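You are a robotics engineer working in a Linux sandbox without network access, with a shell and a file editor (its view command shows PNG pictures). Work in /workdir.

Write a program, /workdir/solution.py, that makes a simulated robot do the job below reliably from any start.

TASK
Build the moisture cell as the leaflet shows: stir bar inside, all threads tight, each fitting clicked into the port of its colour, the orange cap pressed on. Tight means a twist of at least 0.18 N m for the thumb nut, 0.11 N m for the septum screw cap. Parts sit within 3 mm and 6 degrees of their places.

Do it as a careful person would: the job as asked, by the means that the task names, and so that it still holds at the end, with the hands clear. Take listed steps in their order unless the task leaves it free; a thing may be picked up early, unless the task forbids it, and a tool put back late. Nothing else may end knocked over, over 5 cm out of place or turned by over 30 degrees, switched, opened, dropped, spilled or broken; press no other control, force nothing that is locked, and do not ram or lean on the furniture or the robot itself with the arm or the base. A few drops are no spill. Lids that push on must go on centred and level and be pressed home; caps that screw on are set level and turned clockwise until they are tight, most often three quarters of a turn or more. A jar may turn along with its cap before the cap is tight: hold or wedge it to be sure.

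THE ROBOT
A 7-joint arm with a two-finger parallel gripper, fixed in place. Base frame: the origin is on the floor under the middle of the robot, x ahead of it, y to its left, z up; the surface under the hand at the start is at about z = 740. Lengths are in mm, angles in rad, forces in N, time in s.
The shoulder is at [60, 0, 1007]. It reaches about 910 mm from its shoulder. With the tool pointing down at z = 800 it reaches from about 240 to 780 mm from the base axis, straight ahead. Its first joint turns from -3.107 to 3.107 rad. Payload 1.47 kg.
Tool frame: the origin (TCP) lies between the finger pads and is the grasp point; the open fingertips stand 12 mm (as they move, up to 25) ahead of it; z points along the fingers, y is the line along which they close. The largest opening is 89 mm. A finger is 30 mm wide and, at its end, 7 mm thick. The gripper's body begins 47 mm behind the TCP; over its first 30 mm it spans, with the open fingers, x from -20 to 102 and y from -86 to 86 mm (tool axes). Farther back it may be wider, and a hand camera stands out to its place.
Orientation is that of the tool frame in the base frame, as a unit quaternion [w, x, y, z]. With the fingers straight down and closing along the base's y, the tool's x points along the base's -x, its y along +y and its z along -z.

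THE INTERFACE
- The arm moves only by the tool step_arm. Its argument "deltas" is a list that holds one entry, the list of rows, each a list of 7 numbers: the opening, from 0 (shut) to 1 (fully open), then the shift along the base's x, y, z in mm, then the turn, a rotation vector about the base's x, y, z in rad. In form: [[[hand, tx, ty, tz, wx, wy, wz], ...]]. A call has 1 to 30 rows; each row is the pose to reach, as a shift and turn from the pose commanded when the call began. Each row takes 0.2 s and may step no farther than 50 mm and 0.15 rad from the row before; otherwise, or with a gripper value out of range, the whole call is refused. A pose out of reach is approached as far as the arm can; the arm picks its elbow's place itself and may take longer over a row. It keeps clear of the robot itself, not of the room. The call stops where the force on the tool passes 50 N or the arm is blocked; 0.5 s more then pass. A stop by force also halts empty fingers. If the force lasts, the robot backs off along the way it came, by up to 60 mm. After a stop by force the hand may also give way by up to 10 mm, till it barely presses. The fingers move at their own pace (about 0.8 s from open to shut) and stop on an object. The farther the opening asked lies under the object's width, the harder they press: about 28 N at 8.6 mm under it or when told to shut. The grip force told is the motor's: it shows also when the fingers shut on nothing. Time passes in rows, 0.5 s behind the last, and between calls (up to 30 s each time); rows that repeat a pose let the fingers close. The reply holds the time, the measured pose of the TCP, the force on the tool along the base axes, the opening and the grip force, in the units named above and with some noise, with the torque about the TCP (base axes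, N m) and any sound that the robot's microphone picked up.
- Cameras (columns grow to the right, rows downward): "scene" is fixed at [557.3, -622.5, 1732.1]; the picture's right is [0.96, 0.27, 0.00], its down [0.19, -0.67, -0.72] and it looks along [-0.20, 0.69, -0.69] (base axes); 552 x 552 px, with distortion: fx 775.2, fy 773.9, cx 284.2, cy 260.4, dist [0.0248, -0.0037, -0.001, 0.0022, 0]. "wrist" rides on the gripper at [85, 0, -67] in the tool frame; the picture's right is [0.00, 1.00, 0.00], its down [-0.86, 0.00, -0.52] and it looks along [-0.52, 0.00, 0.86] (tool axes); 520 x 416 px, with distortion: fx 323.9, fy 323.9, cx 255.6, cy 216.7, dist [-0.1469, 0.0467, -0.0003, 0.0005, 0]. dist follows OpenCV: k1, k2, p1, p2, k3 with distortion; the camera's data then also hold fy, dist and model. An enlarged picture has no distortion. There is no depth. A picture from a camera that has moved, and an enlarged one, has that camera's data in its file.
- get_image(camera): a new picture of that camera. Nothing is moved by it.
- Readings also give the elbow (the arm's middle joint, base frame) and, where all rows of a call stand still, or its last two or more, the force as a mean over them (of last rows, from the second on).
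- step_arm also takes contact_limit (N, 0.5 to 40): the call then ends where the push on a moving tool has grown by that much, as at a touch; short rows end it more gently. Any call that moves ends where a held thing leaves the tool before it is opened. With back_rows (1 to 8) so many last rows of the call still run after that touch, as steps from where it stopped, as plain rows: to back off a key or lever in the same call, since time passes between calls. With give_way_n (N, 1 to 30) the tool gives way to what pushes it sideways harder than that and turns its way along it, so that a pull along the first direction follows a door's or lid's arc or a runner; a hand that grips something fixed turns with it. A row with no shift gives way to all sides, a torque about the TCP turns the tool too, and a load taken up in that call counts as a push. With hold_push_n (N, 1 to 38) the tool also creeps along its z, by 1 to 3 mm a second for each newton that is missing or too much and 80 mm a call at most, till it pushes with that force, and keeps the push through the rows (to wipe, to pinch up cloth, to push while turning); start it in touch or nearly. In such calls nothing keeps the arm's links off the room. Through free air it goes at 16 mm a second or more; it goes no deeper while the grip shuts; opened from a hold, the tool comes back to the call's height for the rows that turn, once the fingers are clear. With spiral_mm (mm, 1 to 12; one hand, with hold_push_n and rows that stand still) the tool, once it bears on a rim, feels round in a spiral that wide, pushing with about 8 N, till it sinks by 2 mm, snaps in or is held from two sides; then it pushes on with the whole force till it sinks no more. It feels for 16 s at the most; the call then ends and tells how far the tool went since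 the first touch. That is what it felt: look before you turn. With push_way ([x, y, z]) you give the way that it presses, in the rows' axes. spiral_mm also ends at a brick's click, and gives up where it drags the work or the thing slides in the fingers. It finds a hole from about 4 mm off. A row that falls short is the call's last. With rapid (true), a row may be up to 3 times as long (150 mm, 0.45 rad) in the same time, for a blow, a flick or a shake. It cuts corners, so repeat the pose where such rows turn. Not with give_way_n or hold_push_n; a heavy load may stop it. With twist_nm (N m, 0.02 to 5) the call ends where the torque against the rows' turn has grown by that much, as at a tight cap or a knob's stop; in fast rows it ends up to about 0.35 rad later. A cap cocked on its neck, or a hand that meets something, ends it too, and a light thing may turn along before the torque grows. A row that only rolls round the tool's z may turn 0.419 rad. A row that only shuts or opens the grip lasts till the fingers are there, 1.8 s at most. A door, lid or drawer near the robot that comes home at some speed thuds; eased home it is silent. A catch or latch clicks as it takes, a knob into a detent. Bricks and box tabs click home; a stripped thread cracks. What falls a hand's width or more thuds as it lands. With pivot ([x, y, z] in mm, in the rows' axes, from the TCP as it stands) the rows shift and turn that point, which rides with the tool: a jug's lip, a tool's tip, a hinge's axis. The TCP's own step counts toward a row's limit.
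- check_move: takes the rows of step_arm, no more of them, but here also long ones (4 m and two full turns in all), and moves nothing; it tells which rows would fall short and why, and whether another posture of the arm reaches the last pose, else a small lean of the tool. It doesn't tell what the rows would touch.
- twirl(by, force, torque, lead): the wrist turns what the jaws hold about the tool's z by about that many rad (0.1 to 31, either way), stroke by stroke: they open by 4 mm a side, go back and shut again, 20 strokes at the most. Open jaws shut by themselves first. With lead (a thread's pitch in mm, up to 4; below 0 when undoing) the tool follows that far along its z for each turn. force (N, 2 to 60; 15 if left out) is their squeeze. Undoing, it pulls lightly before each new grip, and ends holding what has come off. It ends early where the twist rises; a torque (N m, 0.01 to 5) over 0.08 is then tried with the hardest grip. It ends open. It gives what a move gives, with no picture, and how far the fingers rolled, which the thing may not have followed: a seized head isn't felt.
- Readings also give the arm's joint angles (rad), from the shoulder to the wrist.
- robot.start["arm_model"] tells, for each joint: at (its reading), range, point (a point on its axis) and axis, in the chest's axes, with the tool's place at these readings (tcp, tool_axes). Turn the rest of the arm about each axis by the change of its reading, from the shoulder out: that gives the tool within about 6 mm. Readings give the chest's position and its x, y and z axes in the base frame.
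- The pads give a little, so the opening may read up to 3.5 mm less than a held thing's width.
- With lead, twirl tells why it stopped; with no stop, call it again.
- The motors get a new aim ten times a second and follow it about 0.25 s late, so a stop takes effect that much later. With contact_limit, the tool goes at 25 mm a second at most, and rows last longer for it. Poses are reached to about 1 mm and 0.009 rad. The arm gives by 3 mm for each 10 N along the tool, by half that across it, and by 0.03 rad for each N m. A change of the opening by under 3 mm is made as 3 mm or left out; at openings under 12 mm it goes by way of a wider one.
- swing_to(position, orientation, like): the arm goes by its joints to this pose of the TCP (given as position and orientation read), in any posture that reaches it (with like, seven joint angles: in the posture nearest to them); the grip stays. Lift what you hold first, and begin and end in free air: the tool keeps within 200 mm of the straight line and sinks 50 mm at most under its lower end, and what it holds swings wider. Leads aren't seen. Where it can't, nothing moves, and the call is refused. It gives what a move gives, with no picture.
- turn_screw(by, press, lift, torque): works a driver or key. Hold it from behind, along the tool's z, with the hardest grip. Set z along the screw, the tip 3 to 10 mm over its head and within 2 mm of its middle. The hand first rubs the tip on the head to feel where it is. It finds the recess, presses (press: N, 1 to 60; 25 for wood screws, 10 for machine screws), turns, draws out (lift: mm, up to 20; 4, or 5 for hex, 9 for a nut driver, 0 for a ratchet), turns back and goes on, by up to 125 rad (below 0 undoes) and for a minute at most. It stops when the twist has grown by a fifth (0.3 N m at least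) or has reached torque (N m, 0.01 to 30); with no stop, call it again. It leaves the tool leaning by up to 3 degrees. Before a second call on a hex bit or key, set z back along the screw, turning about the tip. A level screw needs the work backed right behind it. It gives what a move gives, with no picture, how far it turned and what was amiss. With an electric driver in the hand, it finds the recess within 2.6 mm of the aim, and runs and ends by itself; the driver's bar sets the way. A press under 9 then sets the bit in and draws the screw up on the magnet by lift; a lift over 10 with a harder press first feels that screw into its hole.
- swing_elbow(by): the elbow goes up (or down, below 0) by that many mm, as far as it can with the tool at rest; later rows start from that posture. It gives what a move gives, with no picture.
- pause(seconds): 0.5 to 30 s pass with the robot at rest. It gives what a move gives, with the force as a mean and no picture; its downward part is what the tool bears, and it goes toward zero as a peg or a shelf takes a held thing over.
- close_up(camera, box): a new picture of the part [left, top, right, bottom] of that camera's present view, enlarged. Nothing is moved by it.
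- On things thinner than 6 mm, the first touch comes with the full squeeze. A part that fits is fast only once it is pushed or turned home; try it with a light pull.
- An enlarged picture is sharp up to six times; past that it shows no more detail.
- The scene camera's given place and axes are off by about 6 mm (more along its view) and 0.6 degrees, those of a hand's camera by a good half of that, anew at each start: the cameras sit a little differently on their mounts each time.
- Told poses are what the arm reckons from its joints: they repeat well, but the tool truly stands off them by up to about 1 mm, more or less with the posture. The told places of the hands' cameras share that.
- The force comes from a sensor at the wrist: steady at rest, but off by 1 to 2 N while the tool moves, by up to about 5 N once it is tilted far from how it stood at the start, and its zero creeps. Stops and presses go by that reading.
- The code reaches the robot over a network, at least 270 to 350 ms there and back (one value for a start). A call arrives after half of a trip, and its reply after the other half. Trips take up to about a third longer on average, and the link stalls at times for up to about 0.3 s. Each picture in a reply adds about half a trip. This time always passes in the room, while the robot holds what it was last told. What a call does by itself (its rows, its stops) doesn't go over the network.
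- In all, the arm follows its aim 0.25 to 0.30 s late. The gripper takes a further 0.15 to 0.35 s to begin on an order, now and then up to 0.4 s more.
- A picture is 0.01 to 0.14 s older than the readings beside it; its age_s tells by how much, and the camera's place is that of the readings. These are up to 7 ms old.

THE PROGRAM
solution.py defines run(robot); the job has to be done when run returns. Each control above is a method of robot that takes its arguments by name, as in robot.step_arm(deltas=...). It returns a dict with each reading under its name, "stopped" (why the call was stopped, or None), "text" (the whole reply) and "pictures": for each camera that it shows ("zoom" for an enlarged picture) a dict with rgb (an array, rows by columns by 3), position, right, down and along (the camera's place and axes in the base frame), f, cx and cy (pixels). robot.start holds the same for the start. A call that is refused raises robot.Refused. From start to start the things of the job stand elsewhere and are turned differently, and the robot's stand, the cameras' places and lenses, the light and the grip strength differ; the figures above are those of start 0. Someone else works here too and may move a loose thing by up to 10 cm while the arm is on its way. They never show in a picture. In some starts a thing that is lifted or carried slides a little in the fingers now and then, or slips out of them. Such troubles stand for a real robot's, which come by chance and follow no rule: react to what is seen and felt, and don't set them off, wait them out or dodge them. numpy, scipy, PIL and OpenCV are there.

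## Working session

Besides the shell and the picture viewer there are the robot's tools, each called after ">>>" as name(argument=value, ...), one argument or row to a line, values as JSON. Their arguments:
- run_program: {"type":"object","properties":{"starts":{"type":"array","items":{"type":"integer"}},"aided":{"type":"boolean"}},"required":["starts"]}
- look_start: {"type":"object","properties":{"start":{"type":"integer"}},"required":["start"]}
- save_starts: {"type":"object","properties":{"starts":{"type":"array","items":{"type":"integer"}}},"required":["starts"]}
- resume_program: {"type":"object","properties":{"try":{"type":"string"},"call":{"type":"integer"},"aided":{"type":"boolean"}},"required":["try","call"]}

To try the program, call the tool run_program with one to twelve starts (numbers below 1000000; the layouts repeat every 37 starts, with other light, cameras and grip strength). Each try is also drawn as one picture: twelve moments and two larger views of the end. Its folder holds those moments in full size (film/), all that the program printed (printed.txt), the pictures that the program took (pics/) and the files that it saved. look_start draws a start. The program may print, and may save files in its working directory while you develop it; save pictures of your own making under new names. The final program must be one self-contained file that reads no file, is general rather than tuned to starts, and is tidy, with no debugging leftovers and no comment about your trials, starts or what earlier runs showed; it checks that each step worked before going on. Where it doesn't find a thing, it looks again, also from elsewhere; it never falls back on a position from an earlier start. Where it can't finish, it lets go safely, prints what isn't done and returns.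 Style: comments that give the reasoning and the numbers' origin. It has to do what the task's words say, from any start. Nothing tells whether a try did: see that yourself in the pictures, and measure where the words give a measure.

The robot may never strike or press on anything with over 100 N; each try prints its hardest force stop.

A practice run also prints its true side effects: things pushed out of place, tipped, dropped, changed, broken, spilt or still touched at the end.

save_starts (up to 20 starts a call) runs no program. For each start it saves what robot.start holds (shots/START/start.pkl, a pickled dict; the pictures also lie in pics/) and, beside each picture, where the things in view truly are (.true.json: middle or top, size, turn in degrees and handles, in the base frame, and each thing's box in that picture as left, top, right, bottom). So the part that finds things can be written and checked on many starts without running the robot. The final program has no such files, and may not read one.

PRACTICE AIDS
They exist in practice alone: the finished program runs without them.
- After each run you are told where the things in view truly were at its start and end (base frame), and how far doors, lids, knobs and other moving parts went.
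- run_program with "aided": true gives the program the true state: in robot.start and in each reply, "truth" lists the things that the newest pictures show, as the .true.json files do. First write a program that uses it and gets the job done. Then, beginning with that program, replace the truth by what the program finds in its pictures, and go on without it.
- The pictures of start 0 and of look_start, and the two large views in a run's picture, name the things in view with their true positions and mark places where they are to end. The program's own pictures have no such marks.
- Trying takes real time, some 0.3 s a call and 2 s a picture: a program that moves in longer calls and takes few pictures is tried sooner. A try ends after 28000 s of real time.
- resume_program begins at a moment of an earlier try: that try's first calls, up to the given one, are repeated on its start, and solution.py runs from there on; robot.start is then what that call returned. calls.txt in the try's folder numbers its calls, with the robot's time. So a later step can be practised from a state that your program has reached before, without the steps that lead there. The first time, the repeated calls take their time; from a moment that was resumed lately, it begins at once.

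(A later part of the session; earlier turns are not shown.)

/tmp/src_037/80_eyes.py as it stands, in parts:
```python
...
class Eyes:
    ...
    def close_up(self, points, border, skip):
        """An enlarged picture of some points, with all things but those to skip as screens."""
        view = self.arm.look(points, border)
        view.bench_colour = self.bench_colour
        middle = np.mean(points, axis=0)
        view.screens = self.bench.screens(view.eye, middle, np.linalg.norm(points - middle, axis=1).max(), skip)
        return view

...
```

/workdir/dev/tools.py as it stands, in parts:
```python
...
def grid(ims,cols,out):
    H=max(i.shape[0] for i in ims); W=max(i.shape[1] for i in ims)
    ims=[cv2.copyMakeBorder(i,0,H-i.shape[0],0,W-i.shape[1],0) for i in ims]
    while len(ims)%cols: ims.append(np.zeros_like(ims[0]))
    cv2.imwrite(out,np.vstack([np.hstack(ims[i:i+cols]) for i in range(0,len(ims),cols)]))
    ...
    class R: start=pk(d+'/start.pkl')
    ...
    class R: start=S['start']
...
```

View /workdir/v/a.png

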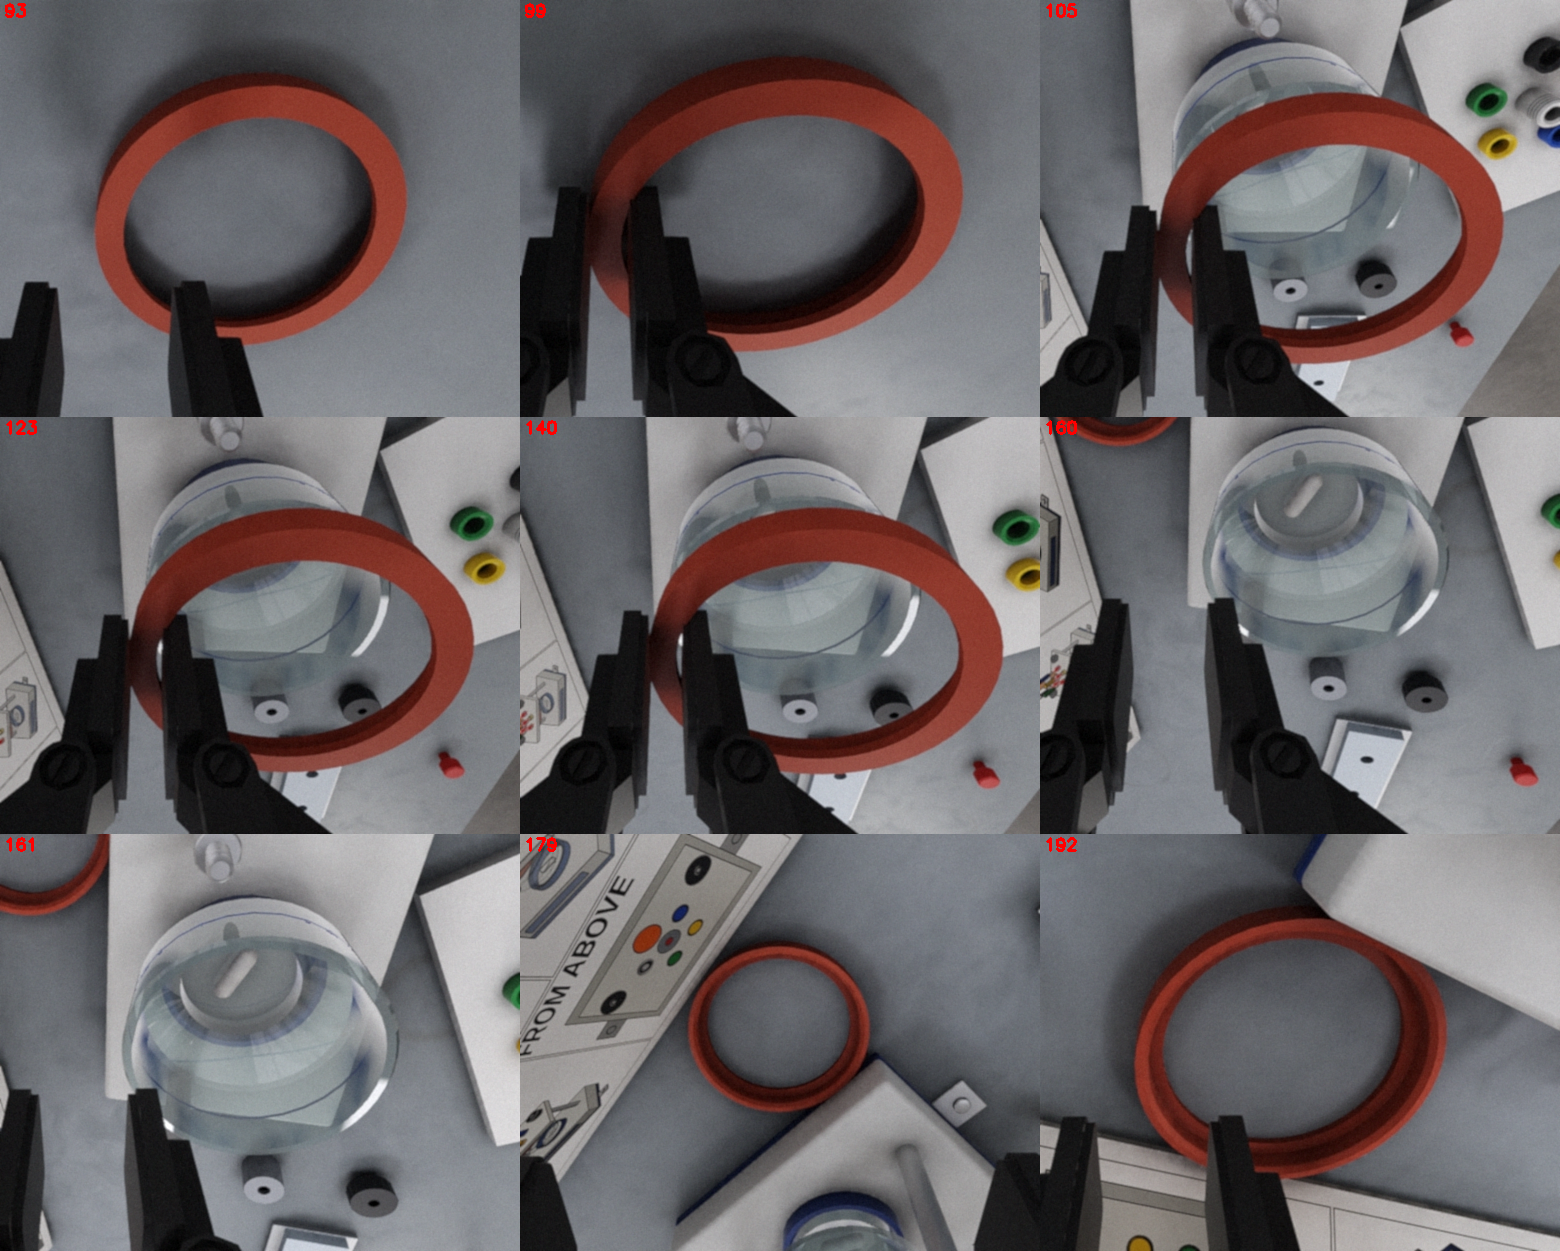

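View /workdir/v/b.png

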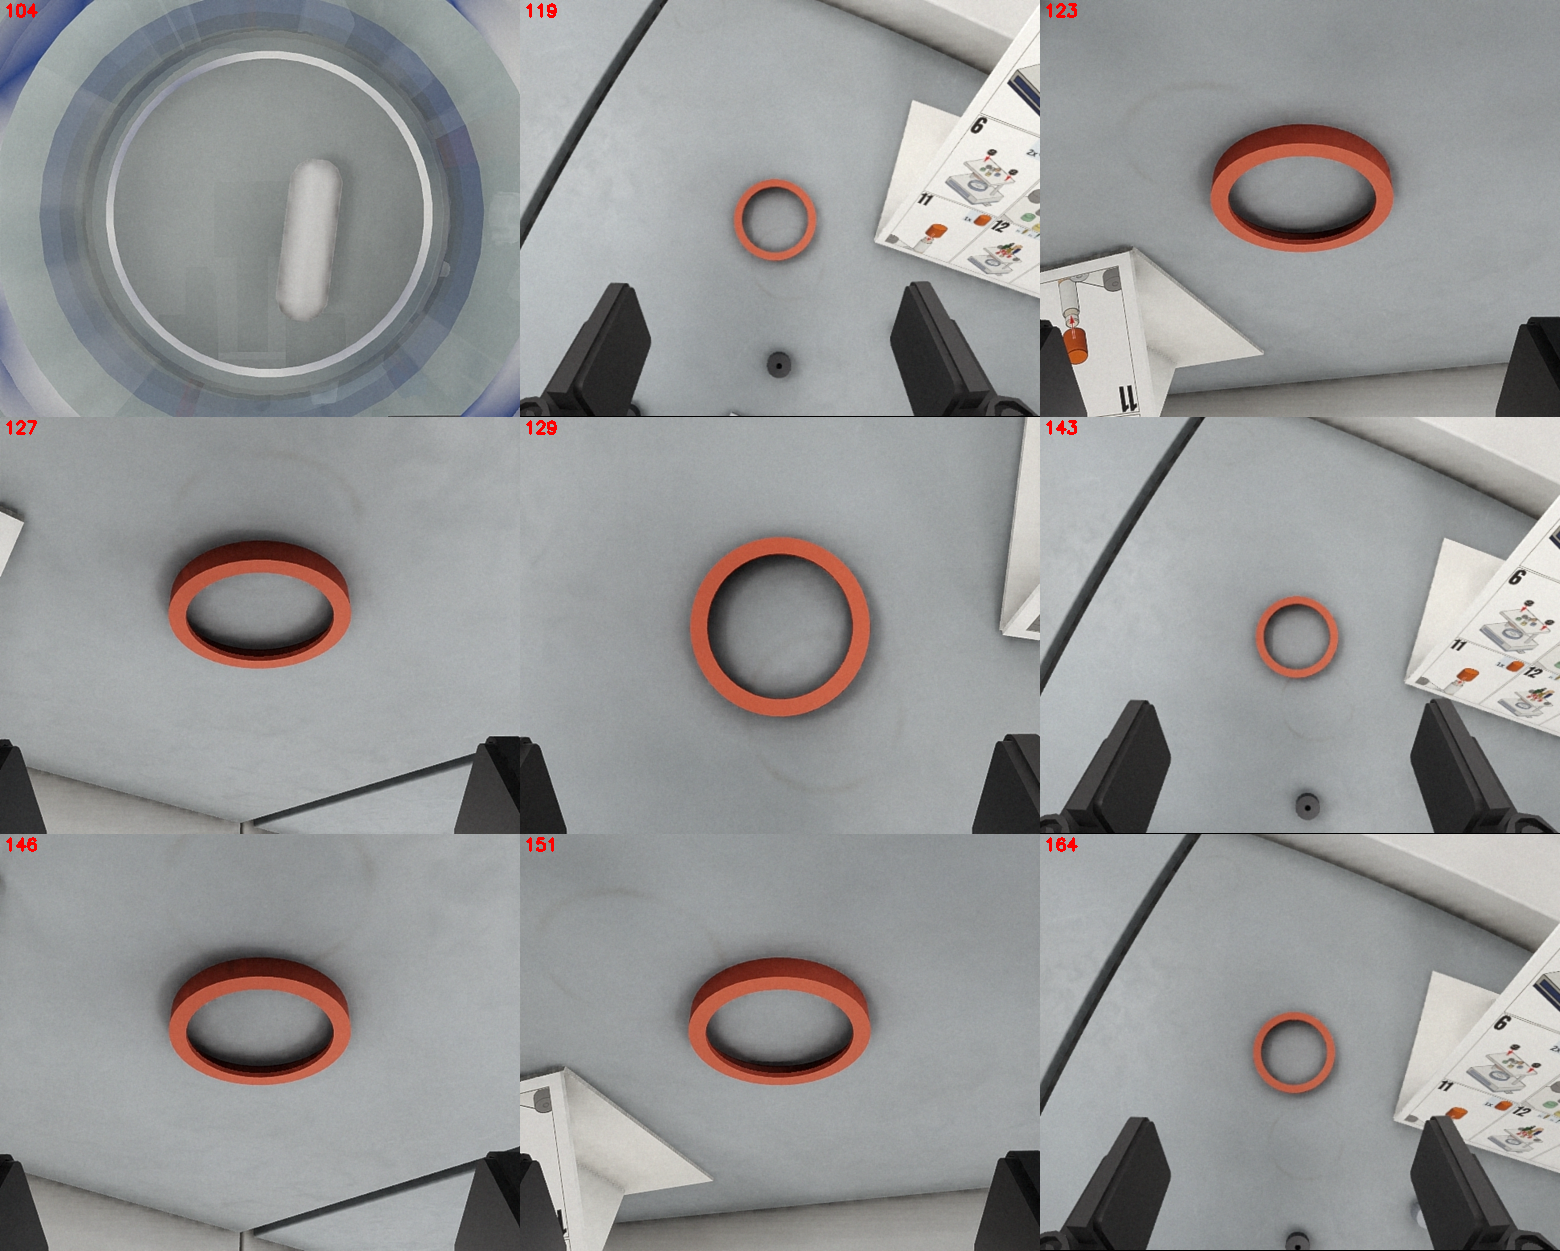

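```bash
cd /workdir; cat > solution.py <<'EOF'
import numpy as np, cv2
def run(robot):
    s=robot.start
    print({k:s.get(k) for k in ('t','position','orientation','wrist_force','torque','width','grip_force','stopped')}); print(s['text'][:400])
    r=robot.get_image(camera='wrist'); cv2.imwrite('w.png',r['pictures']['wrist']['rgb'][...,::-1])
    print([ (t['name'],t['centre'],t.get('tilt')) for t in r.get('truth',[]) if t['name'] in('seal ring','glass cell')])
    p=robot.get_image(camera='scene')['pictures']['scene']
    d=np.array([339,409,845])-p['position']; z=d@p['along']; u=p['cx']+p['f']*(d@p['right'])/z; v=p['cy']+p['f']*(d@p['down'])/z
    r=robot.close_up(camera='scene',box=[int(u-50),int(v-50),int(u+50),int(v+50)]); cv2.imwrite('s.png',r['pictures']['zoom']['rgb'][...,::-1])
EOF
awk '$1>=76 && $1<=90' runs/037_start313/calls.txt | tr '\n' ';'
```

```text
76 165.7 s step_arm;77 167.2 s step_arm;78 169.1 s step_arm;79 169.4 s close_up;80 172.4 s step_arm;81 175.5 s swing_to;82 177.6 s swing_to;83 178.9 s step_arm;84 179.3 s close_up;85 181.8 s step_arm;86 182.9 s step_arm;87 185.0 s step_arm;88 186.3 s step_arm;89 187.6 s step_arm;90 205.2 s step_arm;
```

>>> resume_program(
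  try="037_start313",
  call=89,
  aided=true,
)

```text
start 313: the program ran to its end; ended at 189 s after 3 calls; force stops 0; side effects: kf seal is still touched; picture: runs/038_start313/film.png
truly, at the start (base frame, mm): glass cell middle [208.0, 589.0, 776.0], turned 128.0 degrees; cell stir bar middle [104.0, 408.0, 744.0], turned -112.0 degrees; seal ring middle [-12.0, 649.0, 746.0], turned 19.0 degrees; cell lid middle [221.0, 305.0, 754.0], turned 167.0 degrees; septum middle [46.0, 430.0, 748.0], turned 92.0 degrees; sieve cartridge middle [399.0, 284.0, 769.0], turned 52.0 degrees; thumb nut middle [378.0, 218.0, 748.0], turned 78.0 degrees; thumb nut middle [154.0, 444.0, 748.0], turned 115.0 degrees; septum screw cap middle [201.0, 489.0, 750.0], turned -37.0 degrees; platinum electrode middle [516.0, 278.0, 798.0], turned -48.0 degrees; dosing tip middle [582.0, 203.0, 795.0], turned -48.0 degrees; drain tube middle [549.0, 240.0, 795.0], turned -48.0 degrees; port stopper middle [608.0, 134.0, 748.0], turned -158.0 degrees; drying tube middle [646.0, 289.0, 750.0], turned -72.0 degrees; drying tube cap middle [488.0, 49.0, 753.0], turned 45.0 degrees; septum stand middle [94.0, 532.0, 747.0], turned -45.0 degrees
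truly, at the end (base frame, mm): glass cell middle [338.0, 409.0, 811.0], turned 174.0 degrees; cell stir bar middle [343.0, 412.0, 783.0], turned -162.0 degrees; seal ring middle [338.0, 410.0, 848.0], turned 22.0 degrees; cell lid middle [221.0, 305.0, 754.0], turned 167.0 degrees; septum middle [46.0, 430.0, 748.0], turned 92.0 degrees; sieve cartridge middle [399.0, 284.0, 769.0], turned 52.0 degrees; thumb nut middle [378.0, 218.0, 748.0], turned 78.0 degrees; thumb nut middle [154.0, 444.0, 748.0], turned 115.0 degrees; septum screw cap middle [201.0, 489.0, 750.0], turned -37.0 degrees; platinum electrode middle [516.0, 278.0, 798.0], turned -48.0 degrees; dosing tip middle [582.0, 203.0, 795.0], turned -48.0 degrees; drain tube middle [549.0, 240.0, 795.0], turned -48.0 degrees; port stopper middle [608.0, 134.0, 748.0], turned -158.0 degrees; drying tube middle [646.0, 289.0, 750.0], turned -72.0 degrees; drying tube cap middle [488.0, 49.0, 753.0], turned 45.0 degrees; moisture cell leaflet middle [444.0, 632.0, 873.0], turned -37.0 degrees
{'t': 187.6, 'position': [366.6, 438.2, 873.0], 'orientation': [-0.027, 0.922, -0.386, 0.027], 'wrist_force': [0.2, -0.3, -0.3], 'torque': [-0.02, 0.02, 0.02], 'width': 10.8, 'grip_force': 28.0, 'stopped': None}
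t: 187.6
position: [366.6, 438.2, 873.0]
orientation: [-0.027, 0.922, -0.386, 0.027]
wrist_force: [0.2, -0.3, -0.3]
torque: [-0.02, 0.02, 0.02]
width: 10.8
grip_force: 28.0
joint angles: [0.96, 0.278, 0.016, 1.988, -0.066, 0.813, 1.812]
elbow: [134.0, 108.1, 1274.0]
joints allow a turn about the tool's z of: [1.396, -5.411]
chest position: [0.0, -0.0, 1007.0]
chest axes: [[1.0, 0.0, 0.0], [0.0, 1.
[('glass cell', [338.0, 409.0, 811.0], 0), ('seal ring', [338.0, 410.0, 848.0], 1)]
```

>>> resume_program(
  try="037_start313",
  call=130,
  aided=true,
)

```text
start 313: the program ran to its end; ended at 293 s after 3 calls; force stops 0; side effects: kf cell is still touched; kf seal is still touched; picture: runs/039_start313/film.png
truly, at the start (base frame, mm): glass cell middle [208.0, 589.0, 776.0], turned 128.0 degrees; cell stir bar middle [104.0, 408.0, 744.0], turned -112.0 degrees; seal ring middle [-12.0, 649.0, 746.0], turned 19.0 degrees; cell lid middle [221.0, 305.0, 754.0], turned 167.0 degrees; septum middle [46.0, 430.0, 748.0], turned 92.0 degrees; sieve cartridge middle [399.0, 284.0, 769.0], turned 52.0 degrees; thumb nut middle [378.0, 218.0, 748.0], turned 78.0 degrees; thumb nut middle [154.0, 444.0, 748.0], turned 115.0 degrees; septum screw cap middle [201.0, 489.0, 750.0], turned -37.0 degrees; platinum electrode middle [516.0, 278.0, 798.0], turned -48.0 degrees; dosing tip middle [582.0, 203.0, 795.0], turned -48.0 degrees; drain tube middle [549.0, 240.0, 795.0], turned -48.0 degrees; port stopper middle [608.0, 134.0, 748.0], turned -158.0 degrees; drying tube middle [646.0, 289.0, 750.0], turned -72.0 degrees; drying tube cap middle [488.0, 49.0, 753.0], turned 45.0 degrees; septum stand middle [94.0, 532.0, 747.0], turned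 -45.0 degrees
truly, at the end (base frame, mm): glass cell middle [339.0, 410.0, 813.0], turned 175.0 degrees; cell stir bar middle [344.0, 411.0, 784.0], turned -160.0 degrees; seal ring middle [342.0, 411.0, 848.0], turned 23.0 degrees; cell lid middle [221.0, 305.0, 754.0], turned 167.0 degrees; septum middle [46.0, 430.0, 748.0], turned 92.0 degrees; sieve cartridge middle [399.0, 284.0, 769.0], turned 52.0 degrees; thumb nut middle [378.0, 218.0, 748.0], turned 78.0 degrees; thumb nut middle [154.0, 444.0, 748.0], turned 115.0 degrees; septum screw cap middle [201.0, 489.0, 750.0], turned -37.0 degrees; platinum electrode middle [516.0, 278.0, 798.0], turned -48.0 degrees; dosing tip middle [582.0, 203.0, 795.0], turned -48.0 degrees; drain tube middle [549.0, 240.0, 795.0], turned -48.0 degrees; port stopper middle [608.0, 134.0, 748.0], turned -158.0 degrees; drying tube middle [646.0, 289.0, 750.0], turned -72.0 degrees; drying tube cap middle [488.0, 49.0, 753.0], turned 45.0 degrees; moisture cell leaflet middle [444.0, 632.0, 873.0], turned -37.0 degrees
{'t': 291.1, 'position': [368.5, 437.5, 871.6], 'orientation': [-0.096, 0.919, -0.38, 0.042], 'wrist_force': [-0.3, 0.0, 0.5], 'torque': [-0.02, 0.01, 0.03], 'width': 10.8, 'grip_force': 28.0, 'stopped': None}
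t: 291.1
position: [368.5, 437.5, 871.6]
orientation: [-0.096, 0.919, -0.38, 0.042]
wrist_force: [-0.3, 0.0, 0.5]
torque: [-0.02, 0.01, 0.03]
width: 10.8
grip_force: 28.0
joint angles: [0.908, 0.209, 0.061, 2.138, -0.094, 0.59, 1.822]
elbow: [127.0, 90.1, 1283.0]
joints allow a turn about the tool's z of: [1.222, -5.411]
chest position: [0.0, -0.0, 1007.0]
chest axes: [[1.0, 0.0, 0.0], [0.0, 1.0, 
[('glass cell', [339.0, 410.0, 813.0], 5), ('seal ring', [342.0, 411.0, 848.0], 2)]
```

```bash
cd /workdir/dev; python - <<'EOF'
from tools import *
grid([cv2.imread(f'/workdir/runs/{d}_start313/{n}.png') for d in ('038','039') for n in 'ws'],2,'/workdir/v/a.png')
from scipy.spatial.transform import Rotation as R
for q in ([-0.027, 0.922, -0.386, 0.027],[-0.096, 0.919, -0.38, 0.042]):
    print(R.from_quat(q[1:]+q[:1]).as_matrix().T)
EOF
cd ../runs; for d in 03[56]_start*; do awk '/# DONE stir bar/{f=1} f&&/# (touch|pushed|spiral|in hand|sight|on cell seal)/{printf "%s | ",$0} /# DONE seal/{f=0}' $d/log.txt | sed 's/# //g; s/  */ /g' | cut -c1-420; echo; done
```

```text
[[ 0.7  -0.71  0.03]
 [-0.71 -0.7  -0.07]
 [ 0.07  0.03 -1.  ]]
[[ 0.71 -0.71  0.  ]
 [-0.69 -0.69 -0.21]
 [ 0.15  0.14 -0.98]]
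in hand [-2.24 0.97 -3.87] [-0.03 -0.06 -0.04] 0.68 | in hand [-1.75 0.98 -4.77] [-0.01 -0.02 -0.02] 0.83 | in hand [-0.02 0.14 -0.07] [0. 0. 0.] 0.04 | in hand [-4.9 -1.6 -2.21] [ 0. -0.12 0. ] 0.24 | in hand [-3.31 0.11 0.87] [-0.01 -0. -0.01] 0.1 | in hand [ 0.36 -0.22 -0.87] [-0.01 0. -0. ] 0.89 | in hand [ 0.34 -0.15 -0.87] [-0.01 0. -0. ] 0.81 | sight glass cell [-0.04 1.07 0.05] 0.73 | touch 1.12 [-0.2 -0.1 0.

in hand [0.3 0.62 0.08] [ 0. 0. -0.] 0.87 | in hand [0.21 0.77 0.13] [ 0. 0. -0.] 0.85 | sight glass cell [ 0.11 -0. -0.04] 0.68 | touch 1.44 [-0.4 -0.2 0.9 0.01 -0.01 -0.01] | pushed 0.24 [ 0.8 0.6 6.7 -0.07 -0.04 0. ] False | spiral -0.75 [ 0. -0.1 1. 0.04 -0.03 -0.01] False | touch -0.85 [-0.2 -0.2 2. 0.01 -0.02 -0.01] | in hand [-1.13 0.37 -0.63] [ 0.01 -0.1 0. ] 0.13 | in hand [ 0.45 -0.02 -0.29] [ 0.01 0.01 -0.

in hand [2.07 0.53 0.78] [-0.03 0.13 -0. ] 0.29 | in hand [0.31 0.11 0.18] [-0. -0. -0.] 0.04 | in hand [-1.24 -0.25 -0.71] [-0. -0.09 -0. ] 0.08 | in hand [2.25 0.07 1.12] [0. 0.1 0. ] 0.05 | in hand [2.34 0.46 0.92] [-0.03 0.13 -0. ] 0.32 | in hand [2.28 0.51 0.95] [-0.03 0.13 -0. ] 0.28 | in hand [0.37 0.03 0.22] [-0.01 -0. -0. ] 0.04 | in hand [-1.22 -0.34 -0.95] [ 0.01 -0.1 0. ] 0.08 | in hand [0.31 0.14 0.05] [

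in hand [ 1.07 0. -1.22] [-0.02 -0.01 -0. ] 0.92 | in hand [ 0.99 0.1 -1.21] [-0.03 -0.01 -0. ] 0.85 | sight glass cell [1.39 0.09 0.04] 0.67 | touch 0.32 [-0.2 -0.4 3.5 -0.02 0.04 0.01] | in hand [-0.2 0.3 -3.23] [-0.02 -0. -0. ] 0.1 | in hand [ 0.5 -0.14 -0.22] [-0.01 0.01 -0. ] 0.08 | in hand [-0.11 0.05 0.2 ] [-0.01 0.02 -0. ] 0.09 | sight glass cell [ 1.03 0.19 -0.08] 0.56 | on cell seal ring [-0.09 -0.12 -0.28]

in hand [ 0.78 -0.39 -1.07] [-0.01 -0. 0. ] 0.88 | in hand [ 0.77 -0.39 -1.09] [-0.01 -0. 0. ] 0.86 | sight glass cell [0.48 0.32 0.13] 0.6 | touch 0.96 [-0.2 -0.3 1.1 0. 0.03 0. ] | in hand [0.45 0.05 0.44] [ 0. -0.01 -0. ] 0.08 | in hand [-0.44 -0.2 0.31] [-0.01 0. 0. ] 0.09 | in hand [ 0.28 0.24 -0.07] [ 0. -0. 0.] 0.1 | sight glass cell [ 0.53 0.65 -0.01] 0.68 | on cell seal ring [ 0.14 -0.49 0.49] [0.82 0.82 0.4

in hand [-0.46 0.14 -0.97] [-0.01 0. -0. ] 0.86 | in hand [-0.48 0.27 -0.92] [-0.01 0. 0. ] 0.85 | sight glass cell [0.42 0.11 0.1 ] 0.68 | touch 2.32 [ 0.4 -0.1 -0.2 0.01 0.04 -0.01] | pushed -0.38 [ 0.6 -0.3 4.5 0.03 -0.03 0. ] False | in hand [ 0.21 0.37 -0.03] [-0. -0. -0.] 0.08 | in hand [-0.03 0.22 -0.51] [-0.02 -0.01 0. ] 0.1 | in hand [0.4 0.01 0.06] [ 0.02 0. -0. ] 0.06 | sight glass cell [-0.92 -0.99 0.14] 

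in hand [ 0.35 0.49 -0.32] [-0. -0. -0.] 0.88 | in hand [ 0.4 0.54 -0.35] [-0. -0. -0.] 0.84 | sight glass cell [-0.78 0.85 0.02] 0.74 | touch 1.43 [-0.4 -0.4 0.3 0.06 -0.06 0. ] | pushed -0.57 [ 0.5 -0.7 4.8 0.06 -0.08 0. ] False | in hand [ 1.32 -0.31 0.62] [ 0.01 0.1 -0. ] 0.1 | in hand [0.2 0.24 0. ] [-0. 0.02 -0. ] 0.11 | in hand [0.67 0.23 0.15] [-0. 0.02 0. ] 0.1 | sight glass cell [0.02 0.25 0.09] 0.63 | on c

in hand [-0.35 0.26 0.07] [0. 0. 0.] 0.88 | in hand [-0.4 0.28 0.11] [-0. 0. 0.] 0.82 | sight glass cell [ 0.25 -0.86 0.04] 0.65 | touch -0.15 [-0.6 0.2 1.3 0.03 -0.02 0. ] | in hand [ 0.08 -0.08 0.47] [-0.01 0. 0. ] 0.11 | in hand [-1.55 0.08 0.21] [-0.02 -0.1 -0. ] 0.12 | in hand [-0.04 -0.25 0.25] [0. 0. 0.] 0.14 | sight glass cell [ 0.11 -0.64 0.02] 0.66 | on cell seal ring [-0.44 -0.19 -0.04] [0.75 0.75 0.44 0.0

in hand [-2.09 1.28 -3.73] [-0.03 -0.07 -0.05] 0.6 | in hand [-2.44 1.66 -3.8 ] [-0.03 -0.04 -0.05] 0.77 | in hand [-0.96 -0.06 -2.27] [-0. -0.1 -0. ] 0.03 | in hand [-5.73 -0.59 -1.38] [ 0. -0.08 0. ] 0.3 | in hand [-7.78 -0.04 1.69] [ 0.02 -0.11 0.05] 0.11 | in hand [-0.32 0.05 -0.62] [-0.01 0. 0. ] 0.88 | in hand [-0.34 0.18 -0.63] [-0.01 -0. 0. ] 0.78 | sight glass cell [-0.8 -0.28 0.07] 0.67 | touch 0.21 [-0.2 0

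in hand [ 0.04 0.26 -0.52] [-0.01 -0. 0. ] 0.87 | in hand [ 0.05 0.37 -0.52] [-0.01 -0. 0. ] 0.75 | sight glass cell [ 0.4 1.41 -0.03] 0.6 | touch 0.4 [-0.1 -0.3 0.5 0. 0.01 0.01] | in hand [0.28 0.18 0.26] [ 0.01 -0.02 -0. ] 0.14 | in hand [ 1.17 -0.39 -0.05] [-0.01 0.09 0. ] 0.15 | in hand [ 0.08 -0.14 0.31] [-0.01 -0.01 0. ] 0.13 | sight glass cell [1.06 0.88 0.04] 0.4 | on cell seal ring [0.92 0.89 0.93] [0.6 0.7

in hand [-0.42 0.13 -0.24] [ 0. 0. -0.] 0.86 | in hand [-0.46 0.16 0.05] [ 0. 0. -0.] 0.77 | sight glass cell [0.63 0.25 0.08] 0.73 | touch 0.23 [ 0.1 -0.2 0.8 -0.03 0.03 -0.01] | in hand [0.25 0.12 0.46] [-0. 0. -0.] 0.15 | in hand [ 0.47 -0.37 -0.44] [ 0.02 0.02 -0. ] 0.21 | in hand [-0.14 -0.36 -3.37] [ 0.02 0.01 -0. ] 0.14 | sight glass cell [0.19 0.24 0.05] 0.63 | on cell seal ring [-0.01 0.13 0.42] [0.78 0.78 0

in hand [-1.25 -1.11 -4.88] [ 0.01 -0.04 0.02] 0.75 | in hand [-1.09 -1.29 -4.78] [ 0.01 -0.02 0.02] 0.81 | in hand [-4.99 1.73 -2.13] [ 0. -0.14 0. ] 0.26 | in hand [-0.13 -0.29 -0.19] [-0. 0. -0.01] 0.03 | in hand [-3.39 0.12 0.75] [ 0.01 -0. 0.01] 0.09 | in hand [ 0.12 0.41 -0.48] [-0. -0.01 0. ] 0.87 | in hand [ 0.08 0.49 -0.53] [-0.01 -0.01 0. ] 0.86 | sight glass cell [ 0.98 2.01 -0.07] 0.54 | touch 6.97 [-0.2 

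in hand [ 0.21 -0.03 -0.2 ] [-0. 0. 0.] 0.88 | in hand [ 0.13 0.14 -0.04] [-0. 0. -0.] 0.73 | sight glass cell [ 0.98 -0.26 0.07] 0.61 | touch -0.06 [ 0. -0.1 0.8 0.04 -0.01 0. ] | in hand [0.03 0.07 2.87] [-0. 0.01 0. ] 0.11 | in hand [-0.31 -0.42 0.16] [0.01 0. 0. ] 0.1 | in hand [0.35 0.23 0.24] [-0.01 0. -0. ] 0.1 | sight glass cell [1.16 0.15 0.06] 0.59 | on cell seal ring [-0.02 -0.08 0.39] [0.76 0.76 0.5 0.08 

in hand [-0.12 0.18 0.12] [-0.01 -0. 0. ] 0.87 | in hand [-0.14 0.24 0.2 ] [-0.01 -0. 0. ] 0.87 | sight glass cell [ 0.5 -1.27 -0.01] 0.65 | touch 0.23 [0.1 0.7 3.1 0.01 0.02 0.01] | in hand [-0.23 0.32 -0.24] [-0.01 -0.02 -0. ] 0.1 | in hand [ 0.07 -0.38 0.11] [ 0.02 0. -0. ] 0.11 | in hand [0.2 0.06 0.28] [-0.01 0.01 0. ] 0.09 | sight glass cell [ 0.66 -0.28 0.07] 0.74 | on cell seal ring [-0.23 -0.15 0.46] [0.81 0

in hand [ 0.72 0.46 -0.67] [-0.01 0. -0. ] 0.86 | in hand [ 0.64 0.5 -0.7 ] [-0.01 -0. -0. ] 0.82 | sight glass cell [1.21 1.42 0.1 ] 0.59 | touch 2.74 [-0.3 -0.4 1.4 -0.01 -0.01 0. ] | pushed 1.24 [-1.2 -0.1 8.2 -0. -0.02 0.01] False | spiral -0.53 [-0.6 -0.5 0.5 -0.05 0. 0. ] False | touch -0.53 [-0.7 -0.7 2.6 -0.04 0. 0. ] | in hand [-0.11 -0.19 3.43] [0.02 0. 0. ] 0.09 | in hand [ 0.02 0.02 -0.28] [-0.02 0.01 -0.

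in hand [ 0.29 0.54 -0.21] [ 0. 0. -0.] 0.87 | in hand [ 0.35 0.61 -0.19] [-0. -0. -0.] 0.79 | sight glass cell [-0.46 1.66 0.15] 0.71 | touch 0.61 [-0.1 -0.1 0.8 -0.01 0.02 0.01] | in hand [0.41 0.34 0.11] [ 0.01 -0.01 -0. ] 0.08 | in hand [-1.4 -0.11 -0.32] [ 0. -0.1 -0. ] 0.1 | in hand [-0. -0.07 0.06] [ 0.01 -0.01 0. ] 0.09 | sight glass cell [-1.17 0.98 -0. ] 0.56 | on cell seal ring [-0.17 -0.23 -0.08] [0.78 0.

in hand [ 0.62 -0.03 -0.1 ] [-0. -0. 0.] 0.88 | in hand [-0.04 0.12 0.06] [ 0. -0. 0.] 0.87 | in hand [-0.01 0.16 0.06] [ 0. -0. 0.] 0.88 | sight glass cell [0.71 0.68 0.05] 0.72 | touch 0.4 [-0.2 -0.8 0.7 0.06 0.08 -0.01] | in hand [2.03 0.26 0.08] [-0.01 0.11 0. ] 0.11 | in hand [ 0.09 -0.28 0.1 ] [-0.01 -0. -0. ] 0.09 | in hand [ 1.77 0.08 -0.23] [ 0. 0.12 -0. ] 0.09 | sight glass cell [ 0.84 0.28 -0. ] 0.54 | on 

in hand [-0.01 0.31 -0.34] [-0. -0. -0.] 0.89 | in hand [-0.05 0.36 -0.39] [-0.01 -0. -0. ] 0.82 | sight glass cell [1.67 1.02 0.16] 0.61 | touch 0.55 [-0.2 -0.3 0.4 0.01 -0.01 0. ] | in hand [0.21 0.61 2.95] [-0.01 0. 0. ] 0.07 | in hand [-0.1 -0.15 -0.14] [ 0.01 -0.01 -0. ] 0.1 | in hand [ 0.09 -0.16 0.17] [-0. 0.01 0. ] 0.08 | sight glass cell [0.53 0.76 0.05] 0.65 | on cell seal ring [0.56 0.32 0.03] [0.81 0.81 0

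in hand [ 0.05 0.16 -0.46] [-0.01 -0. 0. ] 0.88 | in hand [ 0.01 0.27 -0.45] [-0.01 -0. 0. ] 0.84 | sight glass cell [-0.56 0.39 0.08] 0.67 | touch 0.44 [ 0. 0.4 2.2 -0.03 0.03 0. ] | in hand [ 1.66 0.16 -0. ] [-0.01 0.1 0. ] 0.16 | in hand [-0.53 -0.02 0.09] [-0. -0. 0.] 0.13 | in hand [ 0.19 -0.06 -2.9 ] [-0.01 0.02 -0. ] 0.12 | sight glass cell [-0.53 -0.16 -0. ] 0.54 | on cell seal ring [-0.39 0.63 0.08] [0.81 0.

in hand [-0.38 0.09 -0.8 ] [-0. 0. 0.] 0.87 | in hand [-0.34 0.15 -0.86] [-0.01 -0. 0. ] 0.85 | sight glass cell [0.61 0.75 0.07] 0.65 | touch 0.54 [-0.1 0.1 0.9 -0.05 0. 0. ] | in hand [-1.79 -0.03 0.04] [ 0.01 -0.11 0. ] 0.12 | in hand [-0.06 0. -0.12] [-0.01 -0.01 0. ] 0.09 | in hand [-0.08 -0.1 0.41] [-0.01 0. -0. ] 0.09 | sight glass cell [0.7 0.69 0.05] 0.6 | on cell seal ring [-0.2 0.15 0.66] [0.75 0.75 0.41 0

in hand [-1.12 0.5 -1.12] [-0.01 0.01 -0. ] 0.91 | in hand [-1.14 0.67 -1.1 ] [-0.02 0.01 -0. ] 0.72 | sight glass cell [-0.05 0.31 0.1 ] 0.56 | touch 1.88 [ 0.4 0. 0.6 -0.07 0.02 0. ] | pushed -0.12 [-0.3 -0.1 5.6 -0.05 0.01 0. ] False | in hand [1.87 0.22 0.04] [-0.01 0.1 0. ] 0.11 | in hand [ 0.25 -0.32 -2.99] [ 0.02 -0.01 0. ] 0.11 | in hand [-0.11 -0.05 0.33] [-0. 0. -0.] 0.12 | sight glass cell [-0.22 0.12 0.06

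in hand [ 0.06 0.31 -0.61] [-0.01 -0. -0. ] 0.85 | in hand [ 0.11 0.73 -1.83] [-0.04 -0. -0. ] 0.83 | sight glass cell [1.2 0.75 0.02] 0.69 | touch 0.2 [-0.2 -0.1 1. 0. -0.04 -0.01] | in hand [ 0.1 -0. 0.25] [-0. 0. -0.] 0.1 | in hand [-0.64 -0.03 -0.18] [-0. -0. 0.] 0.08 | in hand [ 0.34 0.17 -0.13] [-0.02 0.01 -0. ] 0.07 | sight glass cell [0.86 0.32 0.02] 0.54 | on cell seal ring [0.33 0.03 0.47] [0.73 0.73 0.42 0

in hand [0.27 0.37 0.01] [-0. -0. 0.] 0.87 | in hand [ 0.31 0.38 -0.03] [-0. -0. -0.] 0.81 | sight glass cell [1.61 0.89 0.11] 0.61 | touch 6.36 [-0.4 0.2 0.1 -0.02 -0.04 -0.02] | pushed -0.14 [-0.1 0.9 8. 0.2 -0.1 -0.01] False | in hand [ 0.06 -0.09 0.25] [ 0.01 -0. -0. ] 0.09 | in hand [ 0.08 -0.57 2.58] [ 0.01 -0.03 -0. ] 0.12 | in hand [0.2 0.06 2.78] [-0. 0. 0.] 0.09 | sight glass cell [-0.99 -0.48 0.04] 0.53 | 

in hand [-0.29 -0.11 -0.04] [-0. 0. 0.] 0.88 | in hand [-0.33 -0.06 0.03] [-0. 0. -0.] 0.77 | sight glass cell [ 0.21 0.55 -0.03] 0.66 | touch 0.1 [-0.2 -0.4 2.6 0.07 0.03 0.01] | in hand [0.19 0.34 0.23] [-0.02 -0.01 0. ] 0.13 | in hand [-0.19 -0.2 -0.2 ] [ 0.01 -0.02 -0. ] 0.08 | in hand [ 0.24 -0.07 0.06] [ 0.01 -0.01 -0. ] 0.09 | sight glass cell [-0.91 -0.28 0.03] 0.63 | on cell seal ring [ 0.47 0.13 -0.04] [0.7
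```

View /workdir/v/a.png

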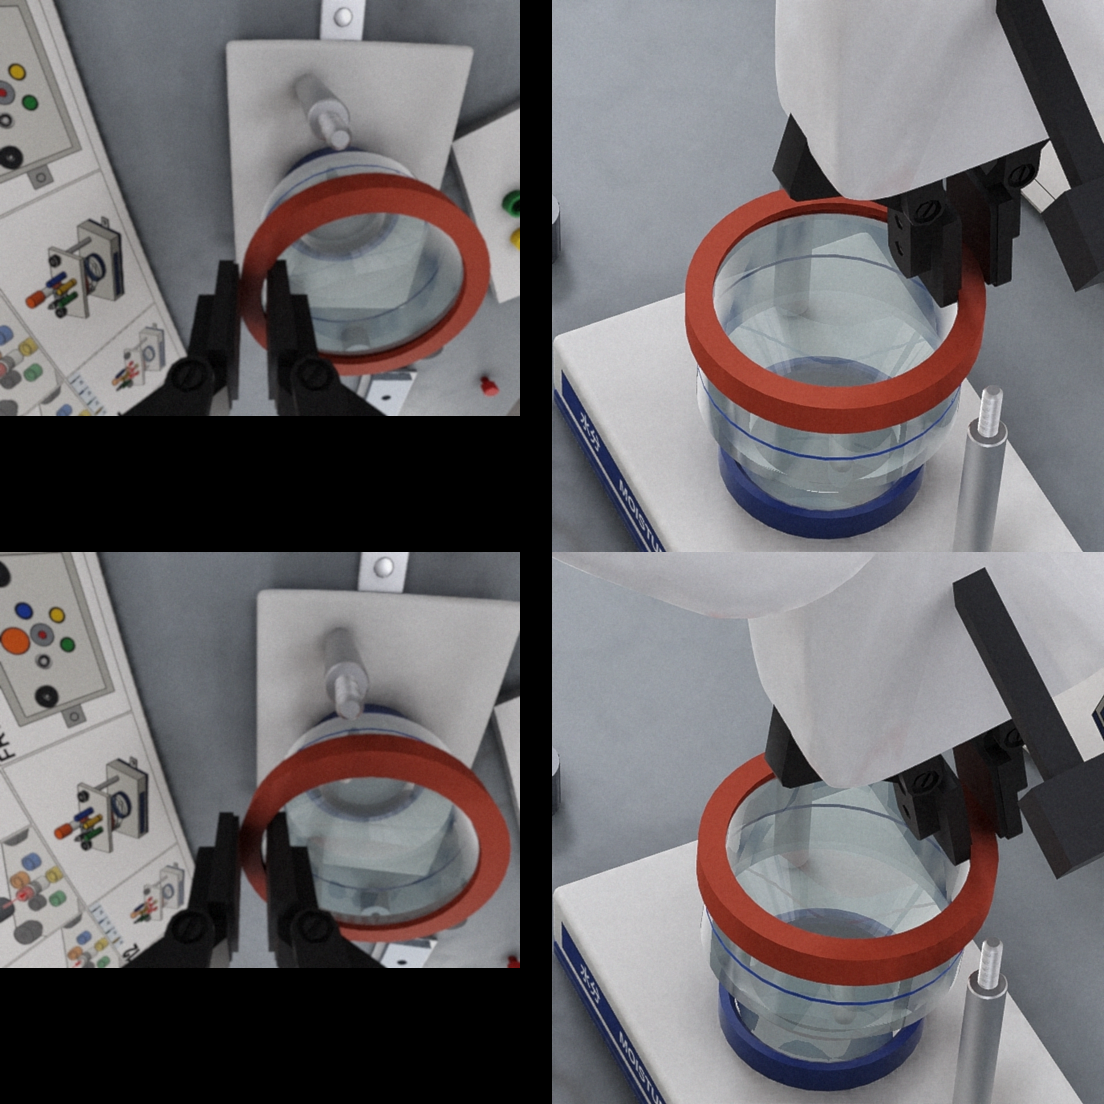

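```bash
cd /workdir; wc -l src/*; ls dev | head -120; ls | head -60
```

```text
   232 src/10_geometry.py
   305 src/20_vision.py
   147 src/30_kit.py
   276 src/40_arm.py
   195 src/50_bench.py
   251 src/60_finding.py
   321 src/70_grasps.py
   274 src/80_eyes.py
   249 src/85_hands.py
   331 src/90_build.py
  2581 total
P0.pkl
P1.pkl
P2.pkl
P3.pkl
_e.py
bases.pkl
build.py
c1.py
c2.py
cal.pkl
dry.py
e1.py
e2.py
e3.py
e4.py
e5.py
e50.py
e51.py
e6.py
ed.py
final.py
g2.py
graph.py
hem.py
hook.py
k1.py
lay.py
lay2.py
lg.sh
m1.py
m2.py
m2h.py
m3.py
m4.py
m5.py
m6.py
metro.py
mkworlds.py
mont.py
ov.py
pp.py
pv.py
rect.py
t1.py
t10.py
t11.py
t2.py
t3.py
t4.py
t40.py
t41.py
t42.py
t43.py
t44.py
t5.py
t50.py
t51.py
t52.py
t53.py
t54.py
t55.py
t56.py
t57.py
t58.py
t59.py
t6.py
t60.py
t61.py
t62.py
t63.py
t64.py
t65.py
t7.py
t70.py
t71.py
t72.py
t73.py
t74.py
t75.py
t8.py
t9.py
tools.py
w.py
worlds
x1.py
x2.py
x_lib.py
y1.py
y2.py
y3.py
y4.py
y5a.py
y5b.py
y6.py
y7.py
y8.py
__pycache__
dev
pics
runs
shots
solution.py
src
start0
v
```

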